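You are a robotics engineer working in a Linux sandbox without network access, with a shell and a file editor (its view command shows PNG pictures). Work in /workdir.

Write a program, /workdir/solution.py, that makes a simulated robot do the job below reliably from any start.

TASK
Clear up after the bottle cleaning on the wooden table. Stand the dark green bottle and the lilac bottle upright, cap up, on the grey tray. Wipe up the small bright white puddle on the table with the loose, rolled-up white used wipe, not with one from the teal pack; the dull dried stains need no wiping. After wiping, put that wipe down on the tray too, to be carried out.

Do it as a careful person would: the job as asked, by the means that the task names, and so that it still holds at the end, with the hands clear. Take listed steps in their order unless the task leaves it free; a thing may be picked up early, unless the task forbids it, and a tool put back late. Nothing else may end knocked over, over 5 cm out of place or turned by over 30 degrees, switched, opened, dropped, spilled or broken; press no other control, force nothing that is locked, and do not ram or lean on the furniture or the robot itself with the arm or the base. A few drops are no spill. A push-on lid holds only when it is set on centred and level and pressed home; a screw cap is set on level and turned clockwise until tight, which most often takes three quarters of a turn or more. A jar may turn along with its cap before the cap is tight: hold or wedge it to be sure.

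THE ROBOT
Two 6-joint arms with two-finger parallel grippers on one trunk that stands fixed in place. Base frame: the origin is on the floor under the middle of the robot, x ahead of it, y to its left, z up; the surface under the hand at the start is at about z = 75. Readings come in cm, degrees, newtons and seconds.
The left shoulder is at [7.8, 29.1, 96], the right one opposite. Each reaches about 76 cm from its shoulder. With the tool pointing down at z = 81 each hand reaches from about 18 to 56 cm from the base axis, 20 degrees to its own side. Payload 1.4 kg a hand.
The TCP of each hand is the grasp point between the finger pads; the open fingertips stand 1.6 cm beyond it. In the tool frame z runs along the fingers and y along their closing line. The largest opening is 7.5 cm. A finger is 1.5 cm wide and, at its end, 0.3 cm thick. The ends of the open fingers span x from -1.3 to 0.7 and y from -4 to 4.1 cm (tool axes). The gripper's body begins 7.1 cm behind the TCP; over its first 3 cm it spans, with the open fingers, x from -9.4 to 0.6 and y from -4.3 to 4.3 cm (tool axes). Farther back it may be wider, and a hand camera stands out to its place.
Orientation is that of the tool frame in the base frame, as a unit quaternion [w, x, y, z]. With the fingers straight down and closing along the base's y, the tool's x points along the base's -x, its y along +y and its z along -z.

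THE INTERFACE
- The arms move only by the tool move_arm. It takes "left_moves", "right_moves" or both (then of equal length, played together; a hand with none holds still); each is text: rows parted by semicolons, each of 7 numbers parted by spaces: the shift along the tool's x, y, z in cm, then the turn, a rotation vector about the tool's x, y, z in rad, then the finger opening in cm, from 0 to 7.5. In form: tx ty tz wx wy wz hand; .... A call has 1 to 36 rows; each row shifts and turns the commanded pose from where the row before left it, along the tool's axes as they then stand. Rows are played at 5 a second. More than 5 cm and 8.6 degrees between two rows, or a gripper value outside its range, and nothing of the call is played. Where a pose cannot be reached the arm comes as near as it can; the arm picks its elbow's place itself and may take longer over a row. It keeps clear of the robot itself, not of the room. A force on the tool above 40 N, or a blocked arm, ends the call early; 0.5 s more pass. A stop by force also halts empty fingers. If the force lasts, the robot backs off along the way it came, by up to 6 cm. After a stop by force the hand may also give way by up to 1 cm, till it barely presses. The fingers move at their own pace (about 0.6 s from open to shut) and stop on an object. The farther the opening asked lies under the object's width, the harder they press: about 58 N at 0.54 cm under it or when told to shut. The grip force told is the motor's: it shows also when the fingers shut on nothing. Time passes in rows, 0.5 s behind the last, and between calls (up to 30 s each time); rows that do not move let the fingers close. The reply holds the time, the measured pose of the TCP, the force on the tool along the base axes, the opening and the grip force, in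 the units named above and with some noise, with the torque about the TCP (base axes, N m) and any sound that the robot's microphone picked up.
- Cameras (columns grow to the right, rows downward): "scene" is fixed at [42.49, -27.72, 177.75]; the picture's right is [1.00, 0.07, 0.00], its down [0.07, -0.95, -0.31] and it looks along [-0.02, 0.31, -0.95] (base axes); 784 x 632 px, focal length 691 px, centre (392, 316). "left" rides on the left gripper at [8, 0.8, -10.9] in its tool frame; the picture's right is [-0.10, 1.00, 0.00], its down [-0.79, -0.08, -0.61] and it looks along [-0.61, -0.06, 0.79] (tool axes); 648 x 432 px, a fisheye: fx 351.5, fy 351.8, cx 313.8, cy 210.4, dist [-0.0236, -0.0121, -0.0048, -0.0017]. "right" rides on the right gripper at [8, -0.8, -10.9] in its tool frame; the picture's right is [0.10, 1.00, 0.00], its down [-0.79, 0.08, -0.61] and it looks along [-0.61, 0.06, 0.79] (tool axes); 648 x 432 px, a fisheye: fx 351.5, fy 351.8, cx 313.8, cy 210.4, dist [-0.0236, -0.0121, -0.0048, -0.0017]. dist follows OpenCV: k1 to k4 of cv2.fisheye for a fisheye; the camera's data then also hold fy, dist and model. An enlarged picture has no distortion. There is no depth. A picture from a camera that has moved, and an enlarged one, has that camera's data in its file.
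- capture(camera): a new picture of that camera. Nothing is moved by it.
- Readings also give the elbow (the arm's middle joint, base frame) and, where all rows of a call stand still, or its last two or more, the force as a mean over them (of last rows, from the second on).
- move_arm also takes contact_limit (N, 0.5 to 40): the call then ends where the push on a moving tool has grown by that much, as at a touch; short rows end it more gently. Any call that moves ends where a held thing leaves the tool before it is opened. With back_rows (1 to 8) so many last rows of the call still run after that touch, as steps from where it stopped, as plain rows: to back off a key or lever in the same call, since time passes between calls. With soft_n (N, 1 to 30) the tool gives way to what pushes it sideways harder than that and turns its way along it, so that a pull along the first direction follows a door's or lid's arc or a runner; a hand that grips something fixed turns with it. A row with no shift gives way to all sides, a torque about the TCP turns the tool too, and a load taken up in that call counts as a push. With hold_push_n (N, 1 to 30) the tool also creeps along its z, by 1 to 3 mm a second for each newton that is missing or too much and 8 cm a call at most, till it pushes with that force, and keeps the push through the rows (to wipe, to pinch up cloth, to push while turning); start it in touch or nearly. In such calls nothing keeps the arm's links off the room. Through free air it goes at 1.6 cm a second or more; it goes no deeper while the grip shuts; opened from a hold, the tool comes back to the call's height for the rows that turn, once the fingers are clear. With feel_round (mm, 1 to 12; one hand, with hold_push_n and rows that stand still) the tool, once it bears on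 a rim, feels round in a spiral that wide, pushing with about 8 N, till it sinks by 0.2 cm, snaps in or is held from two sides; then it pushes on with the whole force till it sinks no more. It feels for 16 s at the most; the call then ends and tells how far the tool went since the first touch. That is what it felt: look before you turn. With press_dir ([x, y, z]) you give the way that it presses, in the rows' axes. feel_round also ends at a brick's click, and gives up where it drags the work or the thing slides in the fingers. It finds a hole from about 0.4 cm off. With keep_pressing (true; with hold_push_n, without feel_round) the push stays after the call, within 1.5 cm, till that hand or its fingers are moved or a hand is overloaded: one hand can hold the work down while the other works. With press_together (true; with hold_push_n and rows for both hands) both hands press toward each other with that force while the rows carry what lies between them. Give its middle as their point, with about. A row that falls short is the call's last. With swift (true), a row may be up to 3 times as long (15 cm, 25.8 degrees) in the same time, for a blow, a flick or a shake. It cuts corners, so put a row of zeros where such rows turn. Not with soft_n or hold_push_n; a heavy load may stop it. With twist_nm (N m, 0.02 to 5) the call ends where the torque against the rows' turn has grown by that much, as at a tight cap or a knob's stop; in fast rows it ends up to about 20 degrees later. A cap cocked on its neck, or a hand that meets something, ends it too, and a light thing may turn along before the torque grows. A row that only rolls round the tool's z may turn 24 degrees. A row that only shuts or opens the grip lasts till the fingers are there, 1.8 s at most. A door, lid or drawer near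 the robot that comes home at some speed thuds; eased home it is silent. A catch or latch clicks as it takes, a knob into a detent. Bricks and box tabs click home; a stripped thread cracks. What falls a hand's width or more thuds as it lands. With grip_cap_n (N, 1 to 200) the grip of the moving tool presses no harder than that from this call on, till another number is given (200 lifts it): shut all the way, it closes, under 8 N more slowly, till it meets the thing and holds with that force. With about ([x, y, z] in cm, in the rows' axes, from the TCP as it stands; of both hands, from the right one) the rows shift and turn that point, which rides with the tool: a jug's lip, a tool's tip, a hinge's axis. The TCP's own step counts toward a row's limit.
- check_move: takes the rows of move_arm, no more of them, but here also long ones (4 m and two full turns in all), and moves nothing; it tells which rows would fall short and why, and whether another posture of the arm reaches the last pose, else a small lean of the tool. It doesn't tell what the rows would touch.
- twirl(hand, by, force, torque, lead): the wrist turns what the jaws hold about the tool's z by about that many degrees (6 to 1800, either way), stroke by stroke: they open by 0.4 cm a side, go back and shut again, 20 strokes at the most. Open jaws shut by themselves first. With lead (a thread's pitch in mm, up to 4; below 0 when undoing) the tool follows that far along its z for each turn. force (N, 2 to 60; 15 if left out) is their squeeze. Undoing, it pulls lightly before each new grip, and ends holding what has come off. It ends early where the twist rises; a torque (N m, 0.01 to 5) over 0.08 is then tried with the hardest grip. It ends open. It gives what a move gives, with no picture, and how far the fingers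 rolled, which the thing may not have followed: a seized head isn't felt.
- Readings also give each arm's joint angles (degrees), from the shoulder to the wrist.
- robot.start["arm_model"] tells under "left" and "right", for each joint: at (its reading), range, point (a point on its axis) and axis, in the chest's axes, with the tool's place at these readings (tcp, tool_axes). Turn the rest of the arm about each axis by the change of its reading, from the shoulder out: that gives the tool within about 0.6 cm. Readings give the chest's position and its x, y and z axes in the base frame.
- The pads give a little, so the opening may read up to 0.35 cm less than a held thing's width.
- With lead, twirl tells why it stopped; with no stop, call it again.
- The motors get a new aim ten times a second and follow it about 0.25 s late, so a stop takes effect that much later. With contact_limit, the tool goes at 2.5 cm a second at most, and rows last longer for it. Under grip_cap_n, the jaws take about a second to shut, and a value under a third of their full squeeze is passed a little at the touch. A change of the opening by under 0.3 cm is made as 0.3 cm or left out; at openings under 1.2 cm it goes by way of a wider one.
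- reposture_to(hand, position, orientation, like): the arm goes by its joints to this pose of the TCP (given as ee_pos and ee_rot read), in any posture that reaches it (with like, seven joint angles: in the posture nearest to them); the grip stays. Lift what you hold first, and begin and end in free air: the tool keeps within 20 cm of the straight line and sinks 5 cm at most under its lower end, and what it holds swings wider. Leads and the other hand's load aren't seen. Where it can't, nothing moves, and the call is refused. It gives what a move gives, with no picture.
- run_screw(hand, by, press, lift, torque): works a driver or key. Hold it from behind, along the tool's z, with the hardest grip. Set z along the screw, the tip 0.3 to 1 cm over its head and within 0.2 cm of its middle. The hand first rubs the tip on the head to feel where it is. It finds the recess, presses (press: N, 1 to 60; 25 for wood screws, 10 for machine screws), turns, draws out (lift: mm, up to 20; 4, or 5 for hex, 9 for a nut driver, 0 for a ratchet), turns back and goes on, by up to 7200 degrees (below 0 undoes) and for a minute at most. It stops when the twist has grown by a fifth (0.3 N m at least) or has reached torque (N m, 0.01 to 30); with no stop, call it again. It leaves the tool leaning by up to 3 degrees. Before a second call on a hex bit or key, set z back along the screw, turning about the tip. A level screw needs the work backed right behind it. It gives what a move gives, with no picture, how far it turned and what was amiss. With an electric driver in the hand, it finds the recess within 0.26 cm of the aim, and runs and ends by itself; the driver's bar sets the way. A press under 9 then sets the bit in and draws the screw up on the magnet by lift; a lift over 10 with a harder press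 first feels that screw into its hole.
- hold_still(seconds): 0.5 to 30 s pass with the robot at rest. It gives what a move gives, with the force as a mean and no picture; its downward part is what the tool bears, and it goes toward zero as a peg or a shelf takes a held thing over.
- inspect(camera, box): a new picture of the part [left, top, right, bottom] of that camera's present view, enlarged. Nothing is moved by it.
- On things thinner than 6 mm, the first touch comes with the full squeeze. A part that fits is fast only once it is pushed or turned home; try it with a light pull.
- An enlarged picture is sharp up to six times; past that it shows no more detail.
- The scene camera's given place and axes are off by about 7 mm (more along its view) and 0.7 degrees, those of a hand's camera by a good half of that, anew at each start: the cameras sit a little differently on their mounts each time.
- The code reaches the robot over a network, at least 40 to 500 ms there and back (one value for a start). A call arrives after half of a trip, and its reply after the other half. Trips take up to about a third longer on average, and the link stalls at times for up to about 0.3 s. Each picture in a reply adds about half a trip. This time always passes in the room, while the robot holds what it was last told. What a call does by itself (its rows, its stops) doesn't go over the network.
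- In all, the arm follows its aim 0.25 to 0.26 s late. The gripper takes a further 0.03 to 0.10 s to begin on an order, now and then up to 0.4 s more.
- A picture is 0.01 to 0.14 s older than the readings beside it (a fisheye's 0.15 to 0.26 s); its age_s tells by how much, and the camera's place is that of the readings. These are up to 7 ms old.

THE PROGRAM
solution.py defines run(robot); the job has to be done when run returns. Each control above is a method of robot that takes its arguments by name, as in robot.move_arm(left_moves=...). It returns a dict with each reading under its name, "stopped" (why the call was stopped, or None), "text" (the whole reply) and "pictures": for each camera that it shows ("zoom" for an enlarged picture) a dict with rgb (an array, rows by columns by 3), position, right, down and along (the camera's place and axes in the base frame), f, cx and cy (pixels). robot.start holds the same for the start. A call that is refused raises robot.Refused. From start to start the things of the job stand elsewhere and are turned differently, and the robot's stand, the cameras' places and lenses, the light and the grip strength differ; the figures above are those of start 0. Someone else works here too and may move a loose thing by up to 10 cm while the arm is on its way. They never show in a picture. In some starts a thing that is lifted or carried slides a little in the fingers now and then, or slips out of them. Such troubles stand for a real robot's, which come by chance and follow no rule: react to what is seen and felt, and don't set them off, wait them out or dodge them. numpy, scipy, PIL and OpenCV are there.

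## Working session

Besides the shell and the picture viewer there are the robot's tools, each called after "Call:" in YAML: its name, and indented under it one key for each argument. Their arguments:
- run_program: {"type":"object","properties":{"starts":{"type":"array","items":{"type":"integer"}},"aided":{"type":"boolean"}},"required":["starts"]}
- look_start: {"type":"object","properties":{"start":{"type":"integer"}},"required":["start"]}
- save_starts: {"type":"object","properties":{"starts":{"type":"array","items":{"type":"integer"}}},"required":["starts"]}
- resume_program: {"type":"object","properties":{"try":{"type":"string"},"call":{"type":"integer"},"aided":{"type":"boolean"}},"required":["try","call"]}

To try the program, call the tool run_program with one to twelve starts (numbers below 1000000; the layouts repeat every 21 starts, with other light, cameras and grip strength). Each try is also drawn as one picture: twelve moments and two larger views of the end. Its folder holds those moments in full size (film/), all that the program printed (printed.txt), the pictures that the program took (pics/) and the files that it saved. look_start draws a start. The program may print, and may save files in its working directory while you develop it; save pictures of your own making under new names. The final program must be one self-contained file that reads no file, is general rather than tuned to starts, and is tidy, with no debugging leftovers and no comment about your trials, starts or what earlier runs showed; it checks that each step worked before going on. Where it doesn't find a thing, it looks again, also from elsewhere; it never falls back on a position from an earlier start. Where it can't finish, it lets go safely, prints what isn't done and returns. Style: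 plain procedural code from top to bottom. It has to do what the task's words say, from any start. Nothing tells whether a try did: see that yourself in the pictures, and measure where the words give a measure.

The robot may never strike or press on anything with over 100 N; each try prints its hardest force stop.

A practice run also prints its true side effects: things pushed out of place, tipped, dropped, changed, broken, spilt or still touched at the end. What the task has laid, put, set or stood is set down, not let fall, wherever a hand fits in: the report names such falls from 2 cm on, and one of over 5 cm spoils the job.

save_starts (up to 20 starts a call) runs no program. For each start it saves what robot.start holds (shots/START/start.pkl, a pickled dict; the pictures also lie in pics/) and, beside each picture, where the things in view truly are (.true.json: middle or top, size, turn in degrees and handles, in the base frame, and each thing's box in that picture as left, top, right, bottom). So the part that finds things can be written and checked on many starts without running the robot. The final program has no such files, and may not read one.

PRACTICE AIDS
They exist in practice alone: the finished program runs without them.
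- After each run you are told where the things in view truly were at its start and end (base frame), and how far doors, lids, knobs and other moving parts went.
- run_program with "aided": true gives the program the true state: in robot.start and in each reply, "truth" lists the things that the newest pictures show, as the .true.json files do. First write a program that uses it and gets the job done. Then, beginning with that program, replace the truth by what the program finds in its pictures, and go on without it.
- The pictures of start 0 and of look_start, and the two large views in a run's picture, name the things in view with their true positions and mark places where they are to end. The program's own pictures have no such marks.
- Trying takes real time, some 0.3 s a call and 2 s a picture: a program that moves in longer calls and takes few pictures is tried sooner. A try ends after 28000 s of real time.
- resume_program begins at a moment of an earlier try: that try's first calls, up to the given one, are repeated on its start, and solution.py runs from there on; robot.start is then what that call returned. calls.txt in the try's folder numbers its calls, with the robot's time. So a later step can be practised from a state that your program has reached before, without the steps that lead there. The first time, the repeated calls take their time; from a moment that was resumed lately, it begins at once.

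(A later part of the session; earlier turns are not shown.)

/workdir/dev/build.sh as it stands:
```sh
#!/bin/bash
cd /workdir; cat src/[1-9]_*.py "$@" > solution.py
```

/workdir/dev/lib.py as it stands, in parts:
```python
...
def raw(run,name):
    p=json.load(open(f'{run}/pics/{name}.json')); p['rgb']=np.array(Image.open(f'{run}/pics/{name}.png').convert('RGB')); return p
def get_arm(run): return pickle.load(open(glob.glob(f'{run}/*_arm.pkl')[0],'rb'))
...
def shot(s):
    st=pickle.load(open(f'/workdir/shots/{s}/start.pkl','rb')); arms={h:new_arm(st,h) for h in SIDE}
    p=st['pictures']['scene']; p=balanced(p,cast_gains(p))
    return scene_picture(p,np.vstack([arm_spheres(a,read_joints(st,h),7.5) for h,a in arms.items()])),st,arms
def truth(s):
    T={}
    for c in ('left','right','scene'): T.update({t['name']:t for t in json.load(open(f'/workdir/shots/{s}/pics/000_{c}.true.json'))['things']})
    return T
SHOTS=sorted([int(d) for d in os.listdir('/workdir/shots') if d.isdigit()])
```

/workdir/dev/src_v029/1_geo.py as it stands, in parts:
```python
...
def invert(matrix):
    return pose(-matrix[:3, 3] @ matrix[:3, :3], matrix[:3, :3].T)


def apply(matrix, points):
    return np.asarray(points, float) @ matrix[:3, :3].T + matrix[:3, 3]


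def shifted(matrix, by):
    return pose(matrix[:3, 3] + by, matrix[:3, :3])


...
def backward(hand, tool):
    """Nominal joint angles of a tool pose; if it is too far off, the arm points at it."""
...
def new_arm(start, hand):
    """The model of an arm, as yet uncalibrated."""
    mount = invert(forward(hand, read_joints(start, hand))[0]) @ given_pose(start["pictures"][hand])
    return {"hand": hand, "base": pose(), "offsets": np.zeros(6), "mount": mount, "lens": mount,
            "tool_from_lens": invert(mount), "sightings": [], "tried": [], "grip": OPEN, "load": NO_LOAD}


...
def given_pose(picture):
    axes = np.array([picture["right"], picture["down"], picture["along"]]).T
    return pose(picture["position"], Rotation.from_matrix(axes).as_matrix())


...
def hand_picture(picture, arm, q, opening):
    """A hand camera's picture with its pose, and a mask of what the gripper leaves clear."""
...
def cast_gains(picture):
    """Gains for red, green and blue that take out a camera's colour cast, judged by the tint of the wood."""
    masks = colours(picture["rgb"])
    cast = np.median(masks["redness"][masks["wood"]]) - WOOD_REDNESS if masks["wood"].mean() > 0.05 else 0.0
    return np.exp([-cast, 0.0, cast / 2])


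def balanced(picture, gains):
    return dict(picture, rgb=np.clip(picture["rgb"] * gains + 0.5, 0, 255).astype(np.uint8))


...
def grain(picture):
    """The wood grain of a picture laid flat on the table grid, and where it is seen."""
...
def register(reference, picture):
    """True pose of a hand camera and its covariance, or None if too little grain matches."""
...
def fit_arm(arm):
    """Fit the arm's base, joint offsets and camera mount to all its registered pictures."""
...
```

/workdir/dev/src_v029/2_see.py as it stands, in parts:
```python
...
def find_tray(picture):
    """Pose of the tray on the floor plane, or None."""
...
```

Call:
run_program:
  starts: [205,235,259,50,280,236,232,227,289,253,229,240]

```text
start 205: the program ran to its end; ended at 189 s after 134 calls; force stops 0; side effects: none; picture: runs/029_start205/film.png
truly, at the start (base frame, cm): dark green bottle middle [44.7, 36.4, 77.0], turned -150.0 degrees; tray top [56.6, 0.0, 75.4], turned 45.0 degrees; lilac bottle middle [37.9, 29.5, 82.3], turned 132.0 degrees; used wet wipe middle [22.5, 22.7, 75.9], its own corners [[17.8, 20.5, 76.6], [19.8, 21.0, 76.5], [19.5, 22.3, 75.1], [17.1, 21.5, 75.4]], 11% lying open; dark red bottle's flip lid middle [36.2, 60.8, 91.2], turned to -0.0 degrees (shut 0.0, open 150.0); dark red bottle middle [36.1, 60.9, 83.0], turned 31.0 degrees; white bottle's flip lid middle [36.8, 76.1, 87.7], turned to -0.0 degrees (shut 0.0, open 150.0); white bottle middle [36.8, 76.1, 81.2], turned 39.0 degrees; lilac bottle's flip lid middle [37.9, 29.6, 89.9], turned to -0.0 degrees (shut 0.0, open 150.0); dark green bottle's flip lid middle [40.5, 43.5, 77.0], turned to -0.0 degrees (shut 0.0, open 150.0); bottle tray middle [56.6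, 0.0, 76.1], turned 45.0 degrees
truly, at the end (base frame, cm): dark green bottle middle [68.8, 3.4, 83.4], turned 86.0 degrees; tray top [56.6, 0.0, 75.4], turned 45.0 degrees; lilac bottle middle [52.4, -12.0, 82.7], turned 38.0 degrees; used wet wipe middle [22.5, 22.7, 75.9], its own corners [[17.8, 20.5, 76.6], [19.8, 21.0, 76.5], [19.5, 22.3, 75.1], [17.1, 21.5, 75.4]], 11% lying open; dark red bottle's flip lid middle [36.2, 60.8, 91.2], turned to -0.0 degrees (shut 0.0, open 150.0); dark red bottle middle [36.1, 60.9, 83.0], turned 31.0 degrees; white bottle's flip lid middle [36.8, 76.1, 87.7], turned to -0.0 degrees (shut 0.0, open 150.0); white bottle middle [36.8, 76.1, 81.2], turned 39.0 degrees; lilac bottle's flip lid middle [52.4, -12.0, 90.3], turned to -0.0 degrees (shut 0.0, open 150.0)
truly, parts that move: dark red bottle's flip lid turns from 0 (shut) to 150 (open) degrees: -0 at the start, -0 to -0 on the way, -0 at the end; white bottle's flip lid turns from 0 (shut) to 150 (open) degrees: -0 at the start, -0 to -0 on the way, -0 at the end; lilac bottle's flip lid turns from 0 (shut) to 150 (open) degrees: -0 at the start, -0 to -0 on the way, -0 at the end; dark green bottle's flip lid turns from 0 (shut) to 150 (open) degrees: -0 at the start, -0 to -0 on the way, -0 at the end

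start 235: the program ran to its end; ended at 173 s after 133 calls; force stops 0; side effects: none; picture: runs/029_start235/film.png
truly, at the start (base frame, cm): dark green bottle middle [57.3, 14.1, 77.0], turned 166.0 degrees; tray top [40.0, -20.0, 75.4], turned 0.0 degrees; lilac bottle middle [45.7, 12.6, 82.3], turned -87.0 degrees; used wet wipe middle [32.0, 20.2, 75.9], its own corners [[27.1, 21.9, 76.6], [28.8, 20.8, 76.5], [29.5, 22.0, 75.1], [27.2, 23.1, 75.4]], 11% lying open; lilac bottle's flip lid middle [45.7, 12.6, 89.9], turned to -0.0 degrees (shut 0.0, open 150.0); bottle tray middle [40.0, -20.0, 76.1], turned 0.0 degrees; dark green bottle's flip lid middle [59.4, 22.1, 77.0], turned to -0.0 degrees (shut 0.0, open 150.0); dark red bottle's flip lid middle [68.6, 37.5, 91.2], turned to -0.0 degrees (shut 0.0, open 150.0); dark red bottle middle [68.6, 37.5, 83.0], turned -14.0 degrees
truly, at the end (base frame, cm): dark green bottle middle [29.0, -29.3, 83.4], turned -11.0 degrees; tray top [40.0, -20.0, 75.4], turned 0.0 degrees; lilac bottle middle [43.6, -14.9, 82.7], turned -145.0 degrees; used wet wipe middle [32.0, 20.2, 75.9], its own corners [[27.1, 21.9, 76.6], [28.8, 20.8, 76.5], [29.5, 22.0, 75.1], [27.2, 23.1, 75.4]], 11% lying open; dark green bottle's flip lid middle [29.0, -29.4, 91.6], turned to -0.0 degrees (shut 0.0, open 150.0); lilac bottle's flip lid middle [43.6, -14.9, 90.3], turned to -0.0 degrees (shut 0.0, open 150.0); small trash bin middle [53.0, -50.0, 83.1], turned -60.0 degrees; bottle tray middle [40.0, -20.0, 76.1], turned 0.0 degrees
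truly, parts that move: lilac bottle's flip lid turns from 0 (shut) to 150 (open) degrees: -0 at the start, -0 to -0 on the way, -0 at the end; dark green bottle's flip lid turns from 0 (shut) to 150 (open) degrees: -0 at the start, -0 to -0 on the way, -0 at the end; dark red bottle's flip lid turns from 0 (shut) to 150 (open) degrees: -0 at the start, -0 to -0 on the way, -0 at the end; white bottle's flip lid turns from 0 (shut) to 150 (open) degrees: -0 at the start, -0 to -0 on the way, -0 at the end

start 259: the program ran to its end; ended at 205 s after 131 calls; force stops 0; side effects: none; picture: runs/029_start259/film.png
truly, at the start (base frame, cm): dark green bottle middle [57.3, 14.1, 77.0], turned 166.0 degrees; tray top [44.6, -16.0, 75.4], turned -8.0 degrees; lilac bottle middle [42.4, 31.9, 82.3], turned -7.0 degrees; used wet wipe middle [32.0, 20.2, 75.9], its own corners [[27.1, 21.9, 76.6], [28.8, 20.8, 76.5], [29.5, 22.0, 75.1], [27.2, 23.1, 75.4]], 11% lying open; lilac bottle's flip lid middle [42.4, 31.9, 89.9], turned to -0.0 degrees (shut 0.0, open 150.0); bottle tray middle [44.6, -16.0, 76.1], turned -8.0 degrees; dark green bottle's flip lid middle [59.4, 22.1, 77.0], turned to -0.0 degrees (shut 0.0, open 150.0)
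truly, at the end (base frame, cm): dark green bottle middle [39.0, -21.9, 83.4], turned 28.0 degrees; tray top [44.6, -16.0, 75.4], turned -8.0 degrees; lilac bottle middle [48.0, -10.5, 82.7], turned -136.0 degrees; used wet wipe middle [32.0, 20.2, 75.9], its own corners [[27.1, 21.9, 76.6], [28.8, 20.8, 76.5], [29.5, 22.0, 75.1], [27.2, 23.1, 75.4]], 11% lying open; dark green bottle's flip lid middle [39.0, -21.9, 91.6], turned to -0.0 degrees (shut 0.0, open 150.0); small trash bin middle [53.0, -50.0, 83.1], turned -60.0 degrees; lilac bottle's flip lid middle [48.0, -10.4, 90.3], turned to -0.0 degrees (shut 0.0, open 150.0); bottle tray middle [44.6, -16.0, 76.1], turned -8.0 degrees
truly, parts that move: lilac bottle's flip lid turns from 0 (shut) to 150 (open) degrees: -0 at the start, -0 to -0 on the way, -0 at the end; dark green bottle's flip lid turns from 0 (shut) to 150 (open) degrees: -0 at the start, -0 to -0 on the way, -0 at the end; dark red bottle's flip lid turns from 0 (shut) to 150 (open) degrees: -0 at the start, -0 to -0 on the way, -0 at the end; white bottle's flip lid turns from 0 (shut) to 150 (open) degrees: -0 at the start, -0 to -0 on the way, -0 at the end

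start 50: the program ran to its end; ended at 173 s after 135 calls; force stops 0; side effects: none; picture: runs/029_start50/film.png
truly, at the start (base frame, cm): dark green bottle middle [57.3, 14.1, 77.0], turned 166.0 degrees; tray top [40.0, -20.0, 75.4], turned 0.0 degrees; lilac bottle middle [39.5, 32.6, 82.3], turned 66.0 degrees; used wet wipe middle [32.0, 20.2, 75.9], its own corners [[27.1, 21.9, 76.6], [28.8, 20.8, 76.5], [29.5, 22.0, 75.1], [27.2, 23.1, 75.4]], 11% lying open; lilac bottle's flip lid middle [39.5, 32.6, 89.9], turned to -0.0 degrees (shut 0.0, open 150.0); bottle tray middle [40.0, -20.0, 76.1], turned 0.0 degrees; dark green bottle's flip lid middle [59.4, 22.1, 77.0], turned to -0.0 degrees (shut 0.0, open 150.0); dark red bottle's flip lid middle [68.6, 37.5, 91.2], turned to -0.0 degrees (shut 0.0, open 150.0); dark red bottle middle [68.6, 37.5, 83.0], turned -14.0 degrees
truly, at the end (base frame, cm): dark green bottle middle [27.3, -28.4, 83.4], turned -13.0 degrees; tray top [40.0, -20.0, 75.4], turned 0.0 degrees; lilac bottle middle [40.4, -14.1, 82.7], turned 32.0 degrees; used wet wipe middle [32.0, 20.2, 75.9], its own corners [[27.1, 21.9, 76.6], [28.8, 20.8, 76.5], [29.5, 22.0, 75.1], [27.2, 23.1, 75.4]], 11% lying open; dark green bottle's flip lid middle [27.3, -28.4, 91.6], turned to -0.0 degrees (shut 0.0, open 150.0); lilac bottle's flip lid middle [40.4, -14.1, 90.3], turned to -0.0 degrees (shut 0.0, open 150.0); small trash bin middle [53.0, -50.0, 83.1], turned -60.0 degrees; bottle tray middle [40.0, -20.0, 76.1], turned 0.0 degrees
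truly, parts that move: lilac bottle's flip lid turns from 0 (shut) to 150 (open) degrees: -0 at the start, -0 to -0 on the way, -0 at the end; dark green bottle's flip lid turns from 0 (shut) to 150 (open) degrees: -0 at the start, -0 to -0 on the way, -0 at the end; dark red bottle's flip lid turns from 0 (shut) to 150 (open) degrees: -0 at the start, -0 to -0 on the way, -0 at the end; white bottle's flip lid turns from 0 (shut) to 150 (open) degrees: -0 at the start, -0 to -0 on the way, -0 at the end

start 280: the program ran to its end; ended at 185 s after 129 calls; force stops 0; side effects: none; picture: runs/029_start280/film.png
truly, at the start (base frame, cm): dark green bottle middle [57.3, 14.1, 77.0], turned 166.0 degrees; tray top [44.6, -16.0, 75.4], turned -8.0 degrees; lilac bottle middle [42.4, 31.9, 82.3], turned -7.0 degrees; used wet wipe middle [32.0, 20.2, 75.9], its own corners [[27.1, 21.9, 76.6], [28.8, 20.8, 76.5], [29.5, 22.0, 75.1], [27.2, 23.1, 75.4]], 11% lying open; lilac bottle's flip lid middle [42.4, 31.9, 89.9], turned to -0.0 degrees (shut 0.0, open 150.0); bottle tray middle [44.6, -16.0, 76.1], turned -8.0 degrees; dark green bottle's flip lid middle [59.4, 22.1, 77.0], turned to -0.0 degrees (shut 0.0, open 150.0); dark red bottle's flip lid middle [68.6, 37.5, 91.2], turned to -0.0 degrees (shut 0.0, open 150.0); dark red bottle middle [68.6, 37.5, 83.0], turned -14.0 degrees
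truly, at the end (base frame, cm): dark green bottle middle [42.0, -21.9, 83.4], turned 45.0 degrees; tray top [44.6, -16.0, 75.4], turned -8.0 degrees; lilac bottle middle [49.5, -8.9, 82.7], turned 22.0 degrees; used wet wipe middle [32.0, 20.2, 75.9], its own corners [[27.1, 21.9, 76.6], [28.8, 20.8, 76.5], [29.5, 22.0, 75.1], [27.2, 23.1, 75.4]], 11% lying open; dark green bottle's flip lid middle [42.0, -22.0, 91.6], turned to -0.0 degrees (shut 0.0, open 150.0); small trash bin middle [53.0, -50.0, 83.1], turned -60.0 degrees; bottle tray middle [44.6, -16.0, 76.1], turned -8.0 degrees; lilac bottle's flip lid middle [49.5, -8.9, 90.3], turned to -0.0 degrees (shut 0.0, open 150.0)
truly, parts that move: lilac bottle's flip lid turns from 0 (shut) to 150 (open) degrees: -0 at the start, -0 to -0 on the way, -0 at the end; dark green bottle's flip lid turns from 0 (shut) to 150 (open) degrees: -0 at the start, -0 to -0 on the way, -0 at the end; dark red bottle's flip lid turns from 0 (shut) to 150 (open) degrees: -0 at the start, -0 to -0 on the way, -0 at the end; white bottle's flip lid turns from 0 (shut) to 150 (open) degrees: -0 at the start, -0 to -0 on the way, -0 at the end

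start 236: the program ran to its end; ended at 165 s after 126 calls; force stops 0; side effects: none; picture: runs/029_start236/film.png
truly, at the start (base frame, cm): dark green bottle middle [57.3, 9.1, 77.0], turned 166.0 degrees; tray top [40.0, -25.0, 75.4], turned 0.0 degrees; lilac bottle middle [40.9, 20.8, 82.3], turned -20.0 degrees; used wet wipe middle [32.0, 15.2, 75.9], its own corners [[27.1, 16.9, 76.6], [28.8, 15.8, 76.5], [29.5, 17.0, 75.1], [27.2, 18.1, 75.4]], 11% lying open; lilac bottle's flip lid middle [40.9, 20.8, 89.9], turned to -0.0 degrees (shut 0.0, open 150.0); bottle tray middle [40.0, -25.0, 76.1], turned 0.0 degrees; dark green bottle's flip lid middle [59.4, 17.1, 77.0], turned to -0.0 degrees (shut 0.0, open 150.0); dark red bottle's flip lid middle [68.6, 32.5, 91.2], turned to -0.0 degrees (shut 0.0, open 150.0); dark red bottle middle [68.6, 32.5, 83.0], turned -14.0 degrees
truly, at the end (base frame, cm): dark green bottle middle [34.5, -31.5, 83.4], turned 30.0 degrees; tray top [40.0, -25.0, 75.4], turned 0.0 degrees; lilac bottle middle [42.6, -16.8, 82.7], turned -154.0 degrees; used wet wipe middle [32.0, 15.2, 75.9], its own corners [[27.1, 16.9, 76.6], [28.8, 15.8, 76.5], [29.5, 17.0, 75.1], [27.2, 18.1, 75.4]], 11% lying open; dark green bottle's flip lid middle [34.5, -31.5, 91.6], turned to -0.0 degrees (shut 0.0, open 150.0); lilac bottle's flip lid middle [42.6, -16.8, 90.3], turned to -0.0 degrees (shut 0.0, open 150.0); bottle tray middle [40.0, -25.0, 76.1], turned 0.0 degrees; small trash bin middle [53.0, -55.0, 83.1], turned -60.0 degrees
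truly, parts that move: lilac bottle's flip lid turns from 0 (shut) to 150 (open) degrees: -0 at the start, -0 to -0 on the way, -0 at the end; dark green bottle's flip lid turns from 0 (shut) to 150 (open) degrees: -0 at the start, -0 to -0 on the way, -0 at the end; dark red bottle's flip lid turns from 0 (shut) to 150 (open) degrees: -0 at the start, -0 to -0 on the way, -0 at the end; white bottle's flip lid turns from 0 (shut) to 150 (open) degrees: -0 at the start, -0 to -0 on the way, -0 at the end

start 232: the program ran to its end; ended at 223 s after 129 calls; force stops 0; side effects: none; picture: runs/029_start232/film.png
truly, at the start (base frame, cm): dark green bottle middle [57.3, 19.1, 77.0], turned 166.0 degrees; tray top [42.3, -8.3, 75.4], turned 177.0 degrees; lilac bottle middle [41.8, 27.7, 82.3], turned 165.0 degrees; used wet wipe middle [32.0, 25.2, 75.9], its own corners [[27.1, 26.9, 76.6], [28.8, 25.8, 76.5], [29.5, 27.0, 75.1], [27.2, 28.1, 75.4]], 11% lying open; lilac bottle's flip lid middle [41.8, 27.7, 89.9], turned to -0.0 degrees (shut 0.0, open 150.0); bottle tray middle [42.3, -8.3, 76.1], turned 177.0 degrees; dark green bottle's flip lid middle [59.4, 27.1, 77.0], turned to -0.0 degrees (shut 0.0, open 150.0); dark red bottle's flip lid middle [68.6, 42.5, 91.2], turned to -0.0 degrees (shut 0.0, open 150.0); dark red bottle middle [68.6, 42.5, 83.0], turned -14.0 degrees
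truly, at the end (base frame, cm): dark green bottle middle [27.9, -16.4, 83.4], turned -16.0 degrees; tray top [42.3, -8.3, 75.4], turned 177.0 degrees; lilac bottle middle [46.0, -3.1, 82.7], turned 164.0 degrees; used wet wipe middle [32.0, 25.2, 75.9], its own corners [[27.1, 26.9, 76.6], [28.8, 25.8, 76.5], [29.5, 27.0, 75.1], [27.2, 28.1, 75.4]], 11% lying open; dark green bottle's flip lid middle [27.9, -16.4, 91.6], turned to -0.0 degrees (shut 0.0, open 150.0); small trash bin middle [53.0, -45.0, 83.1], turned -60.0 degrees
truly, parts that move: lilac bottle's flip lid turns from 0 (shut) to 150 (open) degrees: -0 at the start, -0 to -0 on the way, -0 at the end; dark green bottle's flip lid turns from 0 (shut) to 150 (open) degrees: -0 at the start, -0 to -0 on the way, -0 at the end; dark red bottle's flip lid turns from 0 (shut) to 150 (open) degrees: -0 at the start, -0 to -0 on the way, -0 at the end; white bottle's flip lid turns from 0 (shut) to 150 (open) degrees: -0 at the start, -0 to -0 on the way, -0 at the end

start 227: the program ran to its end; ended at 184 s after 133 calls; force stops 0; side effects: none; picture: runs/029_start227/film.png
truly, at the start (base frame, cm): dark green bottle middle [57.3, 19.1, 77.0], turned 166.0 degrees; tray top [42.7, -10.8, 75.4], turned 173.0 degrees; lilac bottle middle [55.4, 37.9, 82.3], turned 53.0 degrees; used wet wipe middle [32.0, 25.2, 75.9], its own corners [[27.1, 26.9, 76.6], [28.8, 25.8, 76.5], [29.5, 27.0, 75.1], [27.2, 28.1, 75.4]], 11% lying open; lilac bottle's flip lid middle [55.4, 37.9, 89.9], turned to -0.0 degrees (shut 0.0, open 150.0); bottle tray middle [42.7, -10.8, 76.1], turned 173.0 degrees; dark green bottle's flip lid middle [59.4, 27.1, 77.0], turned to -0.0 degrees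 (shut 0.0, open 150.0); dark red bottle's flip lid middle [68.6, 42.5, 91.2], turned to -0.0 degrees (shut 0.0, open 150.0); dark red bottle middle [68.6, 42.5, 83.0], turned -14.0 degrees
truly, at the end (base frame, cm): dark green bottle middle [53.9, -6.6, 83.4], turned 83.0 degrees; tray top [42.7, -10.8, 75.4], turned 173.0 degrees; lilac bottle middle [39.8, -17.3, 82.7], turned 27.0 degrees; used wet wipe middle [32.0, 25.2, 75.9], its own corners [[27.1, 26.9, 76.6], [28.8, 25.8, 76.5], [29.5, 27.0, 75.1], [27.2, 28.1, 75.4]], 11% lying open; lilac bottle's flip lid middle [39.8, -17.3, 90.3], turned to -0.0 degrees (shut 0.0, open 150.0); small trash bin middle [53.0, -45.0, 83.1], turned -60.0 degrees
truly, parts that move: lilac bottle's flip lid turns from 0 (shut) to 150 (open) degrees: -0 at the start, -0 to -0 on the way, -0 at the end; dark green bottle's flip lid turns from 0 (shut) to 150 (open) degrees: -0 at the start, -0 to -0 on the way, -0 at the end; dark red bottle's flip lid turns from 0 (shut) to 150 (open) degrees: -0 at the start, -0 to -0 on the way, -0 at the end; white bottle's flip lid turns from 0 (shut) to 150 (open) degrees: -0 at the start, -0 to -0 on the way, -0 at the end

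start 289: the program ran to its end; ended at 239 s after 139 calls; force stops 0; side effects: none; picture: runs/029_start289/film.png
truly, at the start (base frame, cm): dark green bottle middle [44.7, 36.4, 77.0], turned -150.0 degrees; tray top [56.6, 0.0, 75.4], turned 45.0 degrees; lilac bottle middle [37.9, 29.5, 82.3], turned 132.0 degrees; used wet wipe middle [22.5, 22.7, 75.9], its own corners [[17.8, 20.5, 76.6], [19.8, 21.0, 76.5], [19.5, 22.3, 75.1], [17.1, 21.5, 75.4]], 11% lying open; lilac bottle's flip lid middle [37.9, 29.6, 89.9], turned to -0.0 degrees (shut 0.0, open 150.0); dark green bottle's flip lid middle [40.5, 43.5, 77.0], turned to -0.0 degrees (shut 0.0, open 150.0); dark red bottle's flip lid middle [36.2, 60.8, 91.2], turned to -0.0 degrees (shut 0.0, open 150.0); dark red bottle middle [36.1, 60.9, 83.0], turned 31.0 degrees; bottle tray middle [56.6, 0.0, 76.1], turned 45.0 degrees
truly, at the end (base frame, cm): dark green bottle middle [65.2, 8.1, 83.4], turned 100.0 degrees; tray top [56.6, 0.0, 75.4], turned 45.0 degrees; lilac bottle middle [53.3, -12.3, 82.7], turned 43.0 degrees; used wet wipe middle [22.5, 22.7, 75.9], its own corners [[17.8, 20.5, 76.6], [19.8, 21.0, 76.5], [19.5, 22.3, 75.1], [17.1, 21.5, 75.4]], 11% lying open; dark red bottle's flip lid middle [36.2, 60.8, 91.2], turned to -0.0 degrees (shut 0.0, open 150.0); dark red bottle middle [36.1, 60.9, 83.0], turned 31.0 degrees; lilac bottle's flip lid middle [53.3, -12.3, 90.3], turned to -0.0 degrees (shut 0.0, open 150.0)
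truly, parts that move: lilac bottle's flip lid turns from 0 (shut) to 150 (open) degrees: -0 at the start, -0 to -0 on the way, -0 at the end; dark green bottle's flip lid turns from 0 (shut) to 150 (open) degrees: -0 at the start, -0 to -0 on the way, -0 at the end; dark red bottle's flip lid turns from 0 (shut) to 150 (open) degrees: -0 at the start, -0 to -0 on the way, -0 at the end; white bottle's flip lid turns from 0 (shut) to 150 (open) degrees: -0 at the start, -0 to -0 on the way, -0 at the end

start 253: the program ran to its end; ended at 170 s after 123 calls; force stops 0; side effects: none; picture: runs/029_start253/film.png
truly, at the start (base frame, cm): dark green bottle middle [57.3, 19.1, 77.0], turned 166.0 degrees; tray top [42.3, -8.3, 75.4], turned 177.0 degrees; lilac bottle middle [41.8, 27.7, 82.3], turned 165.0 degrees; used wet wipe middle [32.0, 25.2, 75.9], its own corners [[27.1, 26.9, 76.6], [28.8, 25.8, 76.5], [29.5, 27.0, 75.1], [27.2, 28.1, 75.4]], 11% lying open; lilac bottle's flip lid middle [41.8, 27.7, 89.9], turned to -0.0 degrees (shut 0.0, open 150.0); bottle tray middle [42.3, -8.3, 76.1], turned 177.0 degrees; dark green bottle's flip lid middle [59.4, 27.1, 77.0], turned to -0.0 degrees (shut 0.0, open 150.0); dark red bottle's flip lid middle [68.6, 42.5, 91.2], turned to -0.0 degrees (shut 0.0, open 150.0); dark red bottle middle [68.6, 42.5, 83.0], turned -14.0 degrees
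truly, at the end (base frame, cm): dark green bottle middle [27.9, -16.7, 83.4], turned -16.0 degrees; tray top [42.3, -8.3, 75.4], turned 177.0 degrees; lilac bottle middle [45.9, -3.3, 82.7], turned 166.0 degrees; used wet wipe middle [32.0, 25.2, 75.9], its own corners [[27.1, 26.9, 76.6], [28.8, 25.8, 76.5], [29.5, 27.0, 75.1], [27.2, 28.1, 75.4]], 11% lying open; dark green bottle's flip lid middle [27.9, -16.7, 91.6], turned to -0.0 degrees (shut 0.0, open 150.0); small trash bin middle [53.0, -45.0, 83.1], turned -60.0 degrees
truly, parts that move: lilac bottle's flip lid turns from 0 (shut) to 150 (open) degrees: -0 at the start, -0 to -0 on the way, -0 at the end; dark green bottle's flip lid turns from 0 (shut) to 150 (open) degrees: -0 at the start, -0 to -0 on the way, -0 at the end; dark red bottle's flip lid turns from 0 (shut) to 150 (open) degrees: -0 at the start, -0 to -0 on the way, -0 at the end; white bottle's flip lid turns from 0 (shut) to 150 (open) degrees: -0 at the start, -0 to -0 on the way, -0 at the end

start 229: the program ran to its end; ended at 168 s after 127 calls; force stops 0; side effects: none; picture: runs/029_start229/film.png
truly, at the start (base frame, cm): dark green bottle middle [57.3, 24.1, 77.0], turned 166.0 degrees; tray top [42.4, -9.2, 75.4], turned -177.0 degrees; lilac bottle middle [46.3, 47.3, 82.3], turned -60.0 degrees; used wet wipe middle [32.0, 30.2, 75.9], its own corners [[27.1, 31.9, 76.6], [28.8, 30.8, 76.5], [29.5, 32.0, 75.1], [27.2, 33.1, 75.4]], 11% lying open; bottle tray middle [42.4, -9.2, 76.1], turned -177.0 degrees; lilac bottle's flip lid middle [46.3, 47.3, 89.9], turned to -0.0 degrees (shut 0.0, open 150.0); dark green bottle's flip lid middle [59.4, 32.1, 77.0], turned to -0.0 degrees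 (shut 0.0, open 150.0); dark red bottle's flip lid middle [68.6, 47.5, 91.2], turned to -0.0 degrees (shut 0.0, open 150.0)
truly, at the end (base frame, cm): dark green bottle middle [29.1, -19.0, 83.4], turned 4.0 degrees; tray top [42.4, -9.2, 75.4], turned -177.0 degrees; lilac bottle middle [51.0, -4.0, 82.7], turned -141.0 degrees; used wet wipe middle [32.0, 30.2, 75.9], its own corners [[27.1, 31.9, 76.6], [28.8, 30.8, 76.5], [29.5, 32.0, 75.1], [27.2, 33.1, 75.4]], 11% lying open; dark green bottle's flip lid middle [29.1, -19.0, 91.6], turned to -0.0 degrees (shut 0.0, open 150.0); small trash bin middle [53.0, -40.0, 83.1], turned -60.0 degrees
truly, parts that move: lilac bottle's flip lid turns from 0 (shut) to 150 (open) degrees: -0 at the start, -0 to -0 on the way, -0 at the end; dark green bottle's flip lid turns from 0 (shut) to 150 (open) degrees: -0 at the start, -0 to -0 on the way, -0 at the end; dark red bottle's flip lid turns from 0 (shut) to 150 (open) degrees: -0 at the start, -0 to -0 on the way, -0 at the end; white bottle's flip lid turns from 0 (shut) to 150 (open) degrees: -0 at the start, -0 to -0 on the way, -0 at the end

start 240: the program ran to its end; ended at 196 s after 138 calls; force stops 0; side effects: none; picture: runs/029_start240/film.png
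truly, at the start (base frame, cm): dark green bottle middle [57.3, 14.1, 77.0], turned 166.0 degrees; tray top [51.5, -20.9, 75.4], turned 179.0 degrees; lilac bottle middle [47.0, 15.0, 82.3], turned 150.0 degrees; used wet wipe middle [32.0, 20.2, 75.9], its own corners [[27.1, 21.9, 76.6], [28.8, 20.8, 76.5], [29.5, 22.0, 75.1], [27.2, 23.1, 75.4]], 11% lying open; lilac bottle's flip lid middle [47.0, 15.0, 89.9], turned to -0.0 degrees (shut 0.0, open 150.0); dark green bottle's flip lid middle [59.4, 22.1, 77.0], turned to -0.0 degrees (shut 0.0, open 150.0); bottle tray middle [51.5, -20.9, 76.1], turned 179.0 degrees; dark red bottle's flip lid middle [68.6, 37.5, 91.2], turned to -0.0 degrees (shut 0.0, open 150.0); dark red bottle middle [68.6, 37.5, 83.0], turned -14.0 degrees
truly, at the end (base frame, cm): dark green bottle middle [37.8, -29.4, 83.4], turned 17.0 degrees; tray top [51.5, -20.9, 75.4], turned 179.0 degrees; lilac bottle middle [49.0, -12.3, 82.7], turned 44.0 degrees; used wet wipe middle [32.0, 20.2, 75.9], its own corners [[27.1, 21.9, 76.6], [28.8, 20.8, 76.5], [29.5, 22.0, 75.1], [27.2, 23.1, 75.4]], 11% lying open; dark green bottle's flip lid middle [37.8, -29.4, 91.6], turned to -0.0 degrees (shut 0.0, open 150.0); small trash bin middle [53.0, -50.0, 83.1], turned -60.0 degrees; lilac bottle's flip lid middle [49.0, -12.3, 90.3], turned to -0.0 degrees (shut 0.0, open 150.0)
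truly, parts that move: lilac bottle's flip lid turns from 0 (shut) to 150 (open) degrees: -0 at the start, -0 to -0 on the way, -0 at the end; dark green bottle's flip lid turns from 0 (shut) to 150 (open) degrees: -0 at the start, -0 to -0 on the way, -0 at the end; dark red bottle's flip lid turns from 0 (shut) to 150 (open) degrees: -0 at the start, -0 to -0 on the way, -0 at the end; white bottle's flip lid turns from 0 (shut) to 150 (open) degrees: -0 at the start, -0 to -0 on the way, -0 at the end
```

```bash
cd /workdir
rm -rf dev/src_v029; cp -r src dev/src_v029
for d in runs/029_start*; do echo "== $d: $(cat $d/printed.txt | tr '\n' '|')"; grep -h "CAL\|!!" $d/log.txt | cut -c1-150; grep -h "= find_bottle\|= follow_bottle" $d/log.txt | awk '{printf "%s:%s:%s ", substr($2,1,3), $3, ($4=="None"?"None":"ok")}'; echo; grep -h "HELD" $d/log.txt | awk '{for(i=1;i<=NF;i++) if($i=="tilt") printf "%s %s; ", $2, $(i+1)}'; echo; done
```

```text
== runs/029_start205: 
 CAL 7 base [ 1.98  2.11 -0.28  0.33 -0.88 -0.32] off [ 0.23  0.88 -0.69  0.87  0.11  0.89] lens [-0.15 -0.32 -0.19  0.35  0.12 -1.33]
fin:green:ok fin:lilac:None fin:lilac:ok fin:green:ok fol:green:ok fin:lilac:ok fol:lilac:ok fin:green:ok fol:green:ok fin:lilac:ok fol:lilac:ok 
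lilac 1.8; lilac 4.3; lilac 0.9; green 90.4; green 0.6; green 2.1; 
== runs/029_start227: 
 CAL 7 base [ 1.49 -2.17 -1.06 -0.06 -0.36  0.14] off [-0.03 -0.18 -0.75 -0.22 -0.18  0.95] lens [-0.16 -0.34 -0.18  0.05  0.08 -1.52]
fin:green:ok fin:lilac:ok fin:green:ok fol:green:ok fin:lilac:ok fol:lilac:ok fin:green:ok fol:green:ok fin:lilac:ok fol:lilac:ok 
lilac 2.0; lilac 2.7; lilac 2.7; green 89.8; green 4.4; green 2.2; 
== runs/029_start229: 
 CAL 7 base [ 1.26 -0.4   0.19 -0.07 -0.62 -0.03] off [ 0.17  1.59 -0.78  3.47  0.8  -1.17] lens [-0.24  0.37 -0.04  0.12  0.18  2.02]
fin:green:ok fin:lilac:ok fin:green:ok fol:green:ok fin:lilac:ok fol:lilac:ok fin:green:ok fol:green:ok fin:lilac:ok fol:lilac:ok 
green 89.7; green 1.5; green 2.8; lilac 2.5; lilac 1.4; lilac 1.4; 
== runs/029_start232: 
 CAL 7 base [ 0.85  1.54  0.09 -0.03 -0.1  -0.23] off [-0.37  0.8  -0.19  3.4  -2.42  2.35] lens [ 0.36 -0.78 -0.   -0.07  0.22 -4.11]
fin:green:ok fin:lilac:None fin:lilac:ok fin:green:ok fol:green:ok fin:lilac:None fol:lilac:ok fin:green:ok fol:green:ok fin:lilac:None fol:lilac:ok 
green 89.3; green 2.0; green 0.7; lilac 2.3; lilac 1.6; lilac 0.7; 
== runs/029_start235: 
 CAL 7 base [ 1.03  0.5  -0.2   0.11 -0.4  -0.14] off [ 0.4   0.78 -0.54  3.72  2.63 -1.24] lens [ 0.16  0.37  0.18 -0.08  0.07  2.12]
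fin:green:ok fin:lilac:ok fin:green:ok fol:green:ok fin:lilac:ok fol:lilac:ok fin:green:ok fol:green:ok fin:lilac:None fol:lilac:ok 
green 89.8; green 0.4; green 3.1; lilac 2.7; lilac 1.3; lilac 1.0; 
== runs/029_start236: 
 CAL 7 base [ 2.61  1.27 -0.13  0.28 -0.32 -0.34] off [ 0.25  0.5  -0.22  2.48  2.78  0.58] lens [ 0.81 -0.06 -0.79  0.12 -0.28 -1.14]
fin:green:ok fin:lilac:ok fin:green:None fol:green:ok fin:lilac:ok fol:lilac:ok fin:green:None fol:green:ok fin:lilac:None fol:lilac:ok 
green 90.5; green 0.2; green 1.1; lilac 1.7; lilac 3.1; lilac 2.9; 
== runs/029_start240: 
 CAL 7 base [ 2.74 -0.38 -0.29  0.32 -0.76 -0.07] off [ 0.13  1.13 -1.1   2.68 -0.47  1.21] lens [ 0.23 -0.53 -0.18  0.13 -0.58 -1.78]
fin:green:ok fin:lilac:ok fin:green:ok fol:green:ok fin:lilac:None fol:lilac:ok fin:green:ok fol:green:ok fin:lilac:None fol:lilac:ok 
lilac 2.0; lilac 2.3; lilac 1.4; green 89.9; green 0.7; green 1.7; 
== runs/029_start253: 
 CAL 7 base [ 2.87  2.05 -0.45  0.34 -0.32 -0.37] off [-0.3   0.42  0.13  3.43 -2.49  2.38] lens [-0.04 -0.7  -0.43 -0.77  0.18 -4.7 ]
fin:green:ok fin:lilac:ok fin:green:ok fol:green:ok fin:lilac:ok fol:lilac:ok fin:green:ok fol:green:ok fin:lilac:None fol:lilac:ok 
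green 89.7; green 1.4; green 0.4; lilac 2.3; lilac 1.3; lilac 1.3; 
== runs/029_start259: 
 CAL 7 base [-0.31 -4.4  -0.41 -0.08 -0.25  0.33] off [ 0.87  0.65 -0.97  0.79  1.95 -1.49] lens [-0.08  0.33  0.19 -0.05  0.07  2.78]
fin:green:ok fin:lilac:ok fin:green:ok fol:green:ok fin:lilac:ok fol:lilac:ok fin:green:ok fol:green:ok fin:lilac:None fol:lilac:ok 
green 90.3; green 0.8; green 3.2; lilac 1.7; lilac 2.1; lilac 0.3; 
== runs/029_start280: 
 CAL 7 base [-0.74  0.44  0.76  0.01 -0.13 -0.07] off [ 0.97  1.47 -1.46  0.3   2.13 -1.54] lens [-0.25  0.64  0.38  0.36  0.26  2.5 ]
fin:green:ok fin:lilac:ok fin:green:None fol:green:ok fin:lilac:ok fol:lilac:ok fin:green:None fol:green:ok fin:lilac:None fol:lilac:ok 
green 90.2; green 0.5; green 2.3; lilac 2.6; lilac 0.3; lilac 0.7; 
== runs/029_start289: 
 CAL 7 base [ 3.19  0.71 -1.29  0.23 -1.02 -0.17] off [-0.33  0.31 -0.18  1.1   0.28  1.1 ] lens [-0.82 -0.3  -0.44  0.72 -0.44 -1.73]
fin:green:ok fin:lilac:ok fin:green:ok fol:green:ok fin:lilac:ok fol:lilac:ok fin:green:ok fol:green:ok fin:lilac:ok fol:lilac:ok 
lilac 1.5; lilac 0.9; lilac 0.6; green 89.4; green 0.8; green 2.1; 
== runs/029_start50: 
 CAL 7 base [ 0.27  0.88  0.46  0.12 -0.61  0.01] off [-0.55  0.86 -0.43  0.88 -1.04 -0.71] lens [ 0.67  0.2   0.28 -0.3  -0.35  1.13]
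fin:green:ok fin:lilac:ok fin:green:None fol:green:ok fin:lilac:ok fol:lilac:ok fin:green:None fol:green:ok fin:lilac:ok fol:lilac:ok 
green 89.4; green 3.3; green 2.3; lilac 1.8; lilac 0.2; lilac 3.6; 
```

```bash
cd /workdir && cat > dev/t38.py <<'EOF'
# scene-frame offset per saved start
exec(open('/workdir/dev/lib.py').read())
rows=[]
for s in SHOTS:
    sc,st,arms=shot(s); T=truth(s); tray=find_tray(sc)
    rows.append((s,*(tray[:2,3]-T['bottle tray']['centre'][:2])))
r=np.array(rows); print(r[:,1:].mean(0),r[:,1:].std(0)); print(r[np.argsort(-np.abs(r[:,1:]).max(1))[:8]])
EOF
python dev/t38.py
cat > dev/t39.py <<'EOF'
# how large a scene offset does the calibration survive?
exec(open('/workdir/dev/lib.py').read())
import time
def load(run,f):
    return raw(run,os.path.basename(f)[:-4])
for s in sys.argv[1:]:
    run=f'/workdir/runs/029_start{s}'; st=pickle.load(open(f'shots/{s}/start.pkl','rb')); cal=get_arm(run)
    sc0=balanced(load(run,sorted(glob.glob(run+'/pics/*_scene.png'))[1]),cast_gains(st['pictures']['scene']))
    hands=[balanced(load(run,f),cast_gains(st['pictures']['left'])) for f in sorted(glob.glob(run+'/pics/*_left.png'))[1:8]]
    off=apply(cal['base'],[45,10,75])-[45,10,75]; out=[]
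    for want in ((5,0),(0,-5),(6.5,0),(0,6.5),(-6.5,0),(5,5),(8,0)):
        sc=dict(sc0,pose=shifted(given_pose(sc0),np.r_[want-off[:2],0])); ref=grain(sc); arm=new_arm(st,'left'); got=''; t0=time.time()
        for p in hands:
            q=backward('left',given_pose(p)@invert(arm['mount'])); f=register(ref,hand_picture(p,arm,q,7.5)); got+='+' if f else '-'
            if f: arm['sightings'].append((q,*f)); fit_arm(arm)
        e=apply(arm['base'],[45,10,75])[:2]-[45,10]-want
        out.append('%s %s e%.1f %.0fs'%(want,got,np.linalg.norm(e),time.time()-t0))
    print(s,off,out,flush=True)
EOF
(python dev/t39.py 259 280 > /tmp/a0.txt 2>&1 & python dev/t39.py 253 289 > /tmp/a1.txt 2>&1; wait); cat /tmp/a0.txt /tmp/a1.txt
```

```text
[-0.16  0.03] [0.86 0.91]
[[259.    -0.7   -3.86]
 [ 82.    -0.3   -3.2 ]
 [ 25.    -2.75   0.92]
 [200.    -0.24   2.57]
 [ 16.     2.26   0.24]
 [ 13.    -0.77   2.16]
 [227.     1.07  -2.12]
 [238.    -2.1    0.72]]
259 [-0.7  -4.03 -0.22] ['(5, 0) +++++++ e0.6 6s', '(0, -5) +++++++ e0.2 6s', '(6.5, 0) +++++++ e0.6 5s', '(0, 6.5) +++++++ e0.8 6s', '(-6.5, 0) +++++++ e0.2 6s', '(5, 5) +++++++ e1.0 6s', '(8, 0) ---++++ e1.4 5s']
280 [-0.9   0.37  0.86] ['(5, 0) +++++++ e0.2 6s', '(0, -5) +++++++ e0.4 6s', '(6.5, 0) +++++++ e0.2 5s', '(0, 6.5) +++++++ e0.3 5s', '(-6.5, 0) +++++++ e0.3 5s', '(5, 5) +++++++ e0.5 5s', '(8, 0) ------- e8.0 4s']
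253 [ 2.51  1.31 -0.14] ['(5, 0) +++++++ e0.1 6s', '(0, -5) +++++++ e0.7 5s', '(6.5, 0) +++++++ e0.1 5s', '(0, 6.5) +++++++ e0.1 5s', '(-6.5, 0) ------- e6.5 4s', '(5, 5) +++++++ e0.2 5s', '(8, 0) +++++++ e0.1 5s']
289 [ 1.87  0.28 -0.46] ['(5, 0) ++++-++ e0.2 4s', '(0, -5) ++++-++ e0.5 4s', '(6.5, 0) -+++-++ e0.3 4s', '(0, 6.5) -+++-++ e0.4 4s', '(-6.5, 0) ++++-++ e0.4 4s', '(5, 5) ++++-++ e0.5 4s', '(8, 0) ------- e8.0 3s']
```

```bash
cd /workdir && dev/build.sh dev/log.py dev/wslip.py
```

```text
(no output)
```

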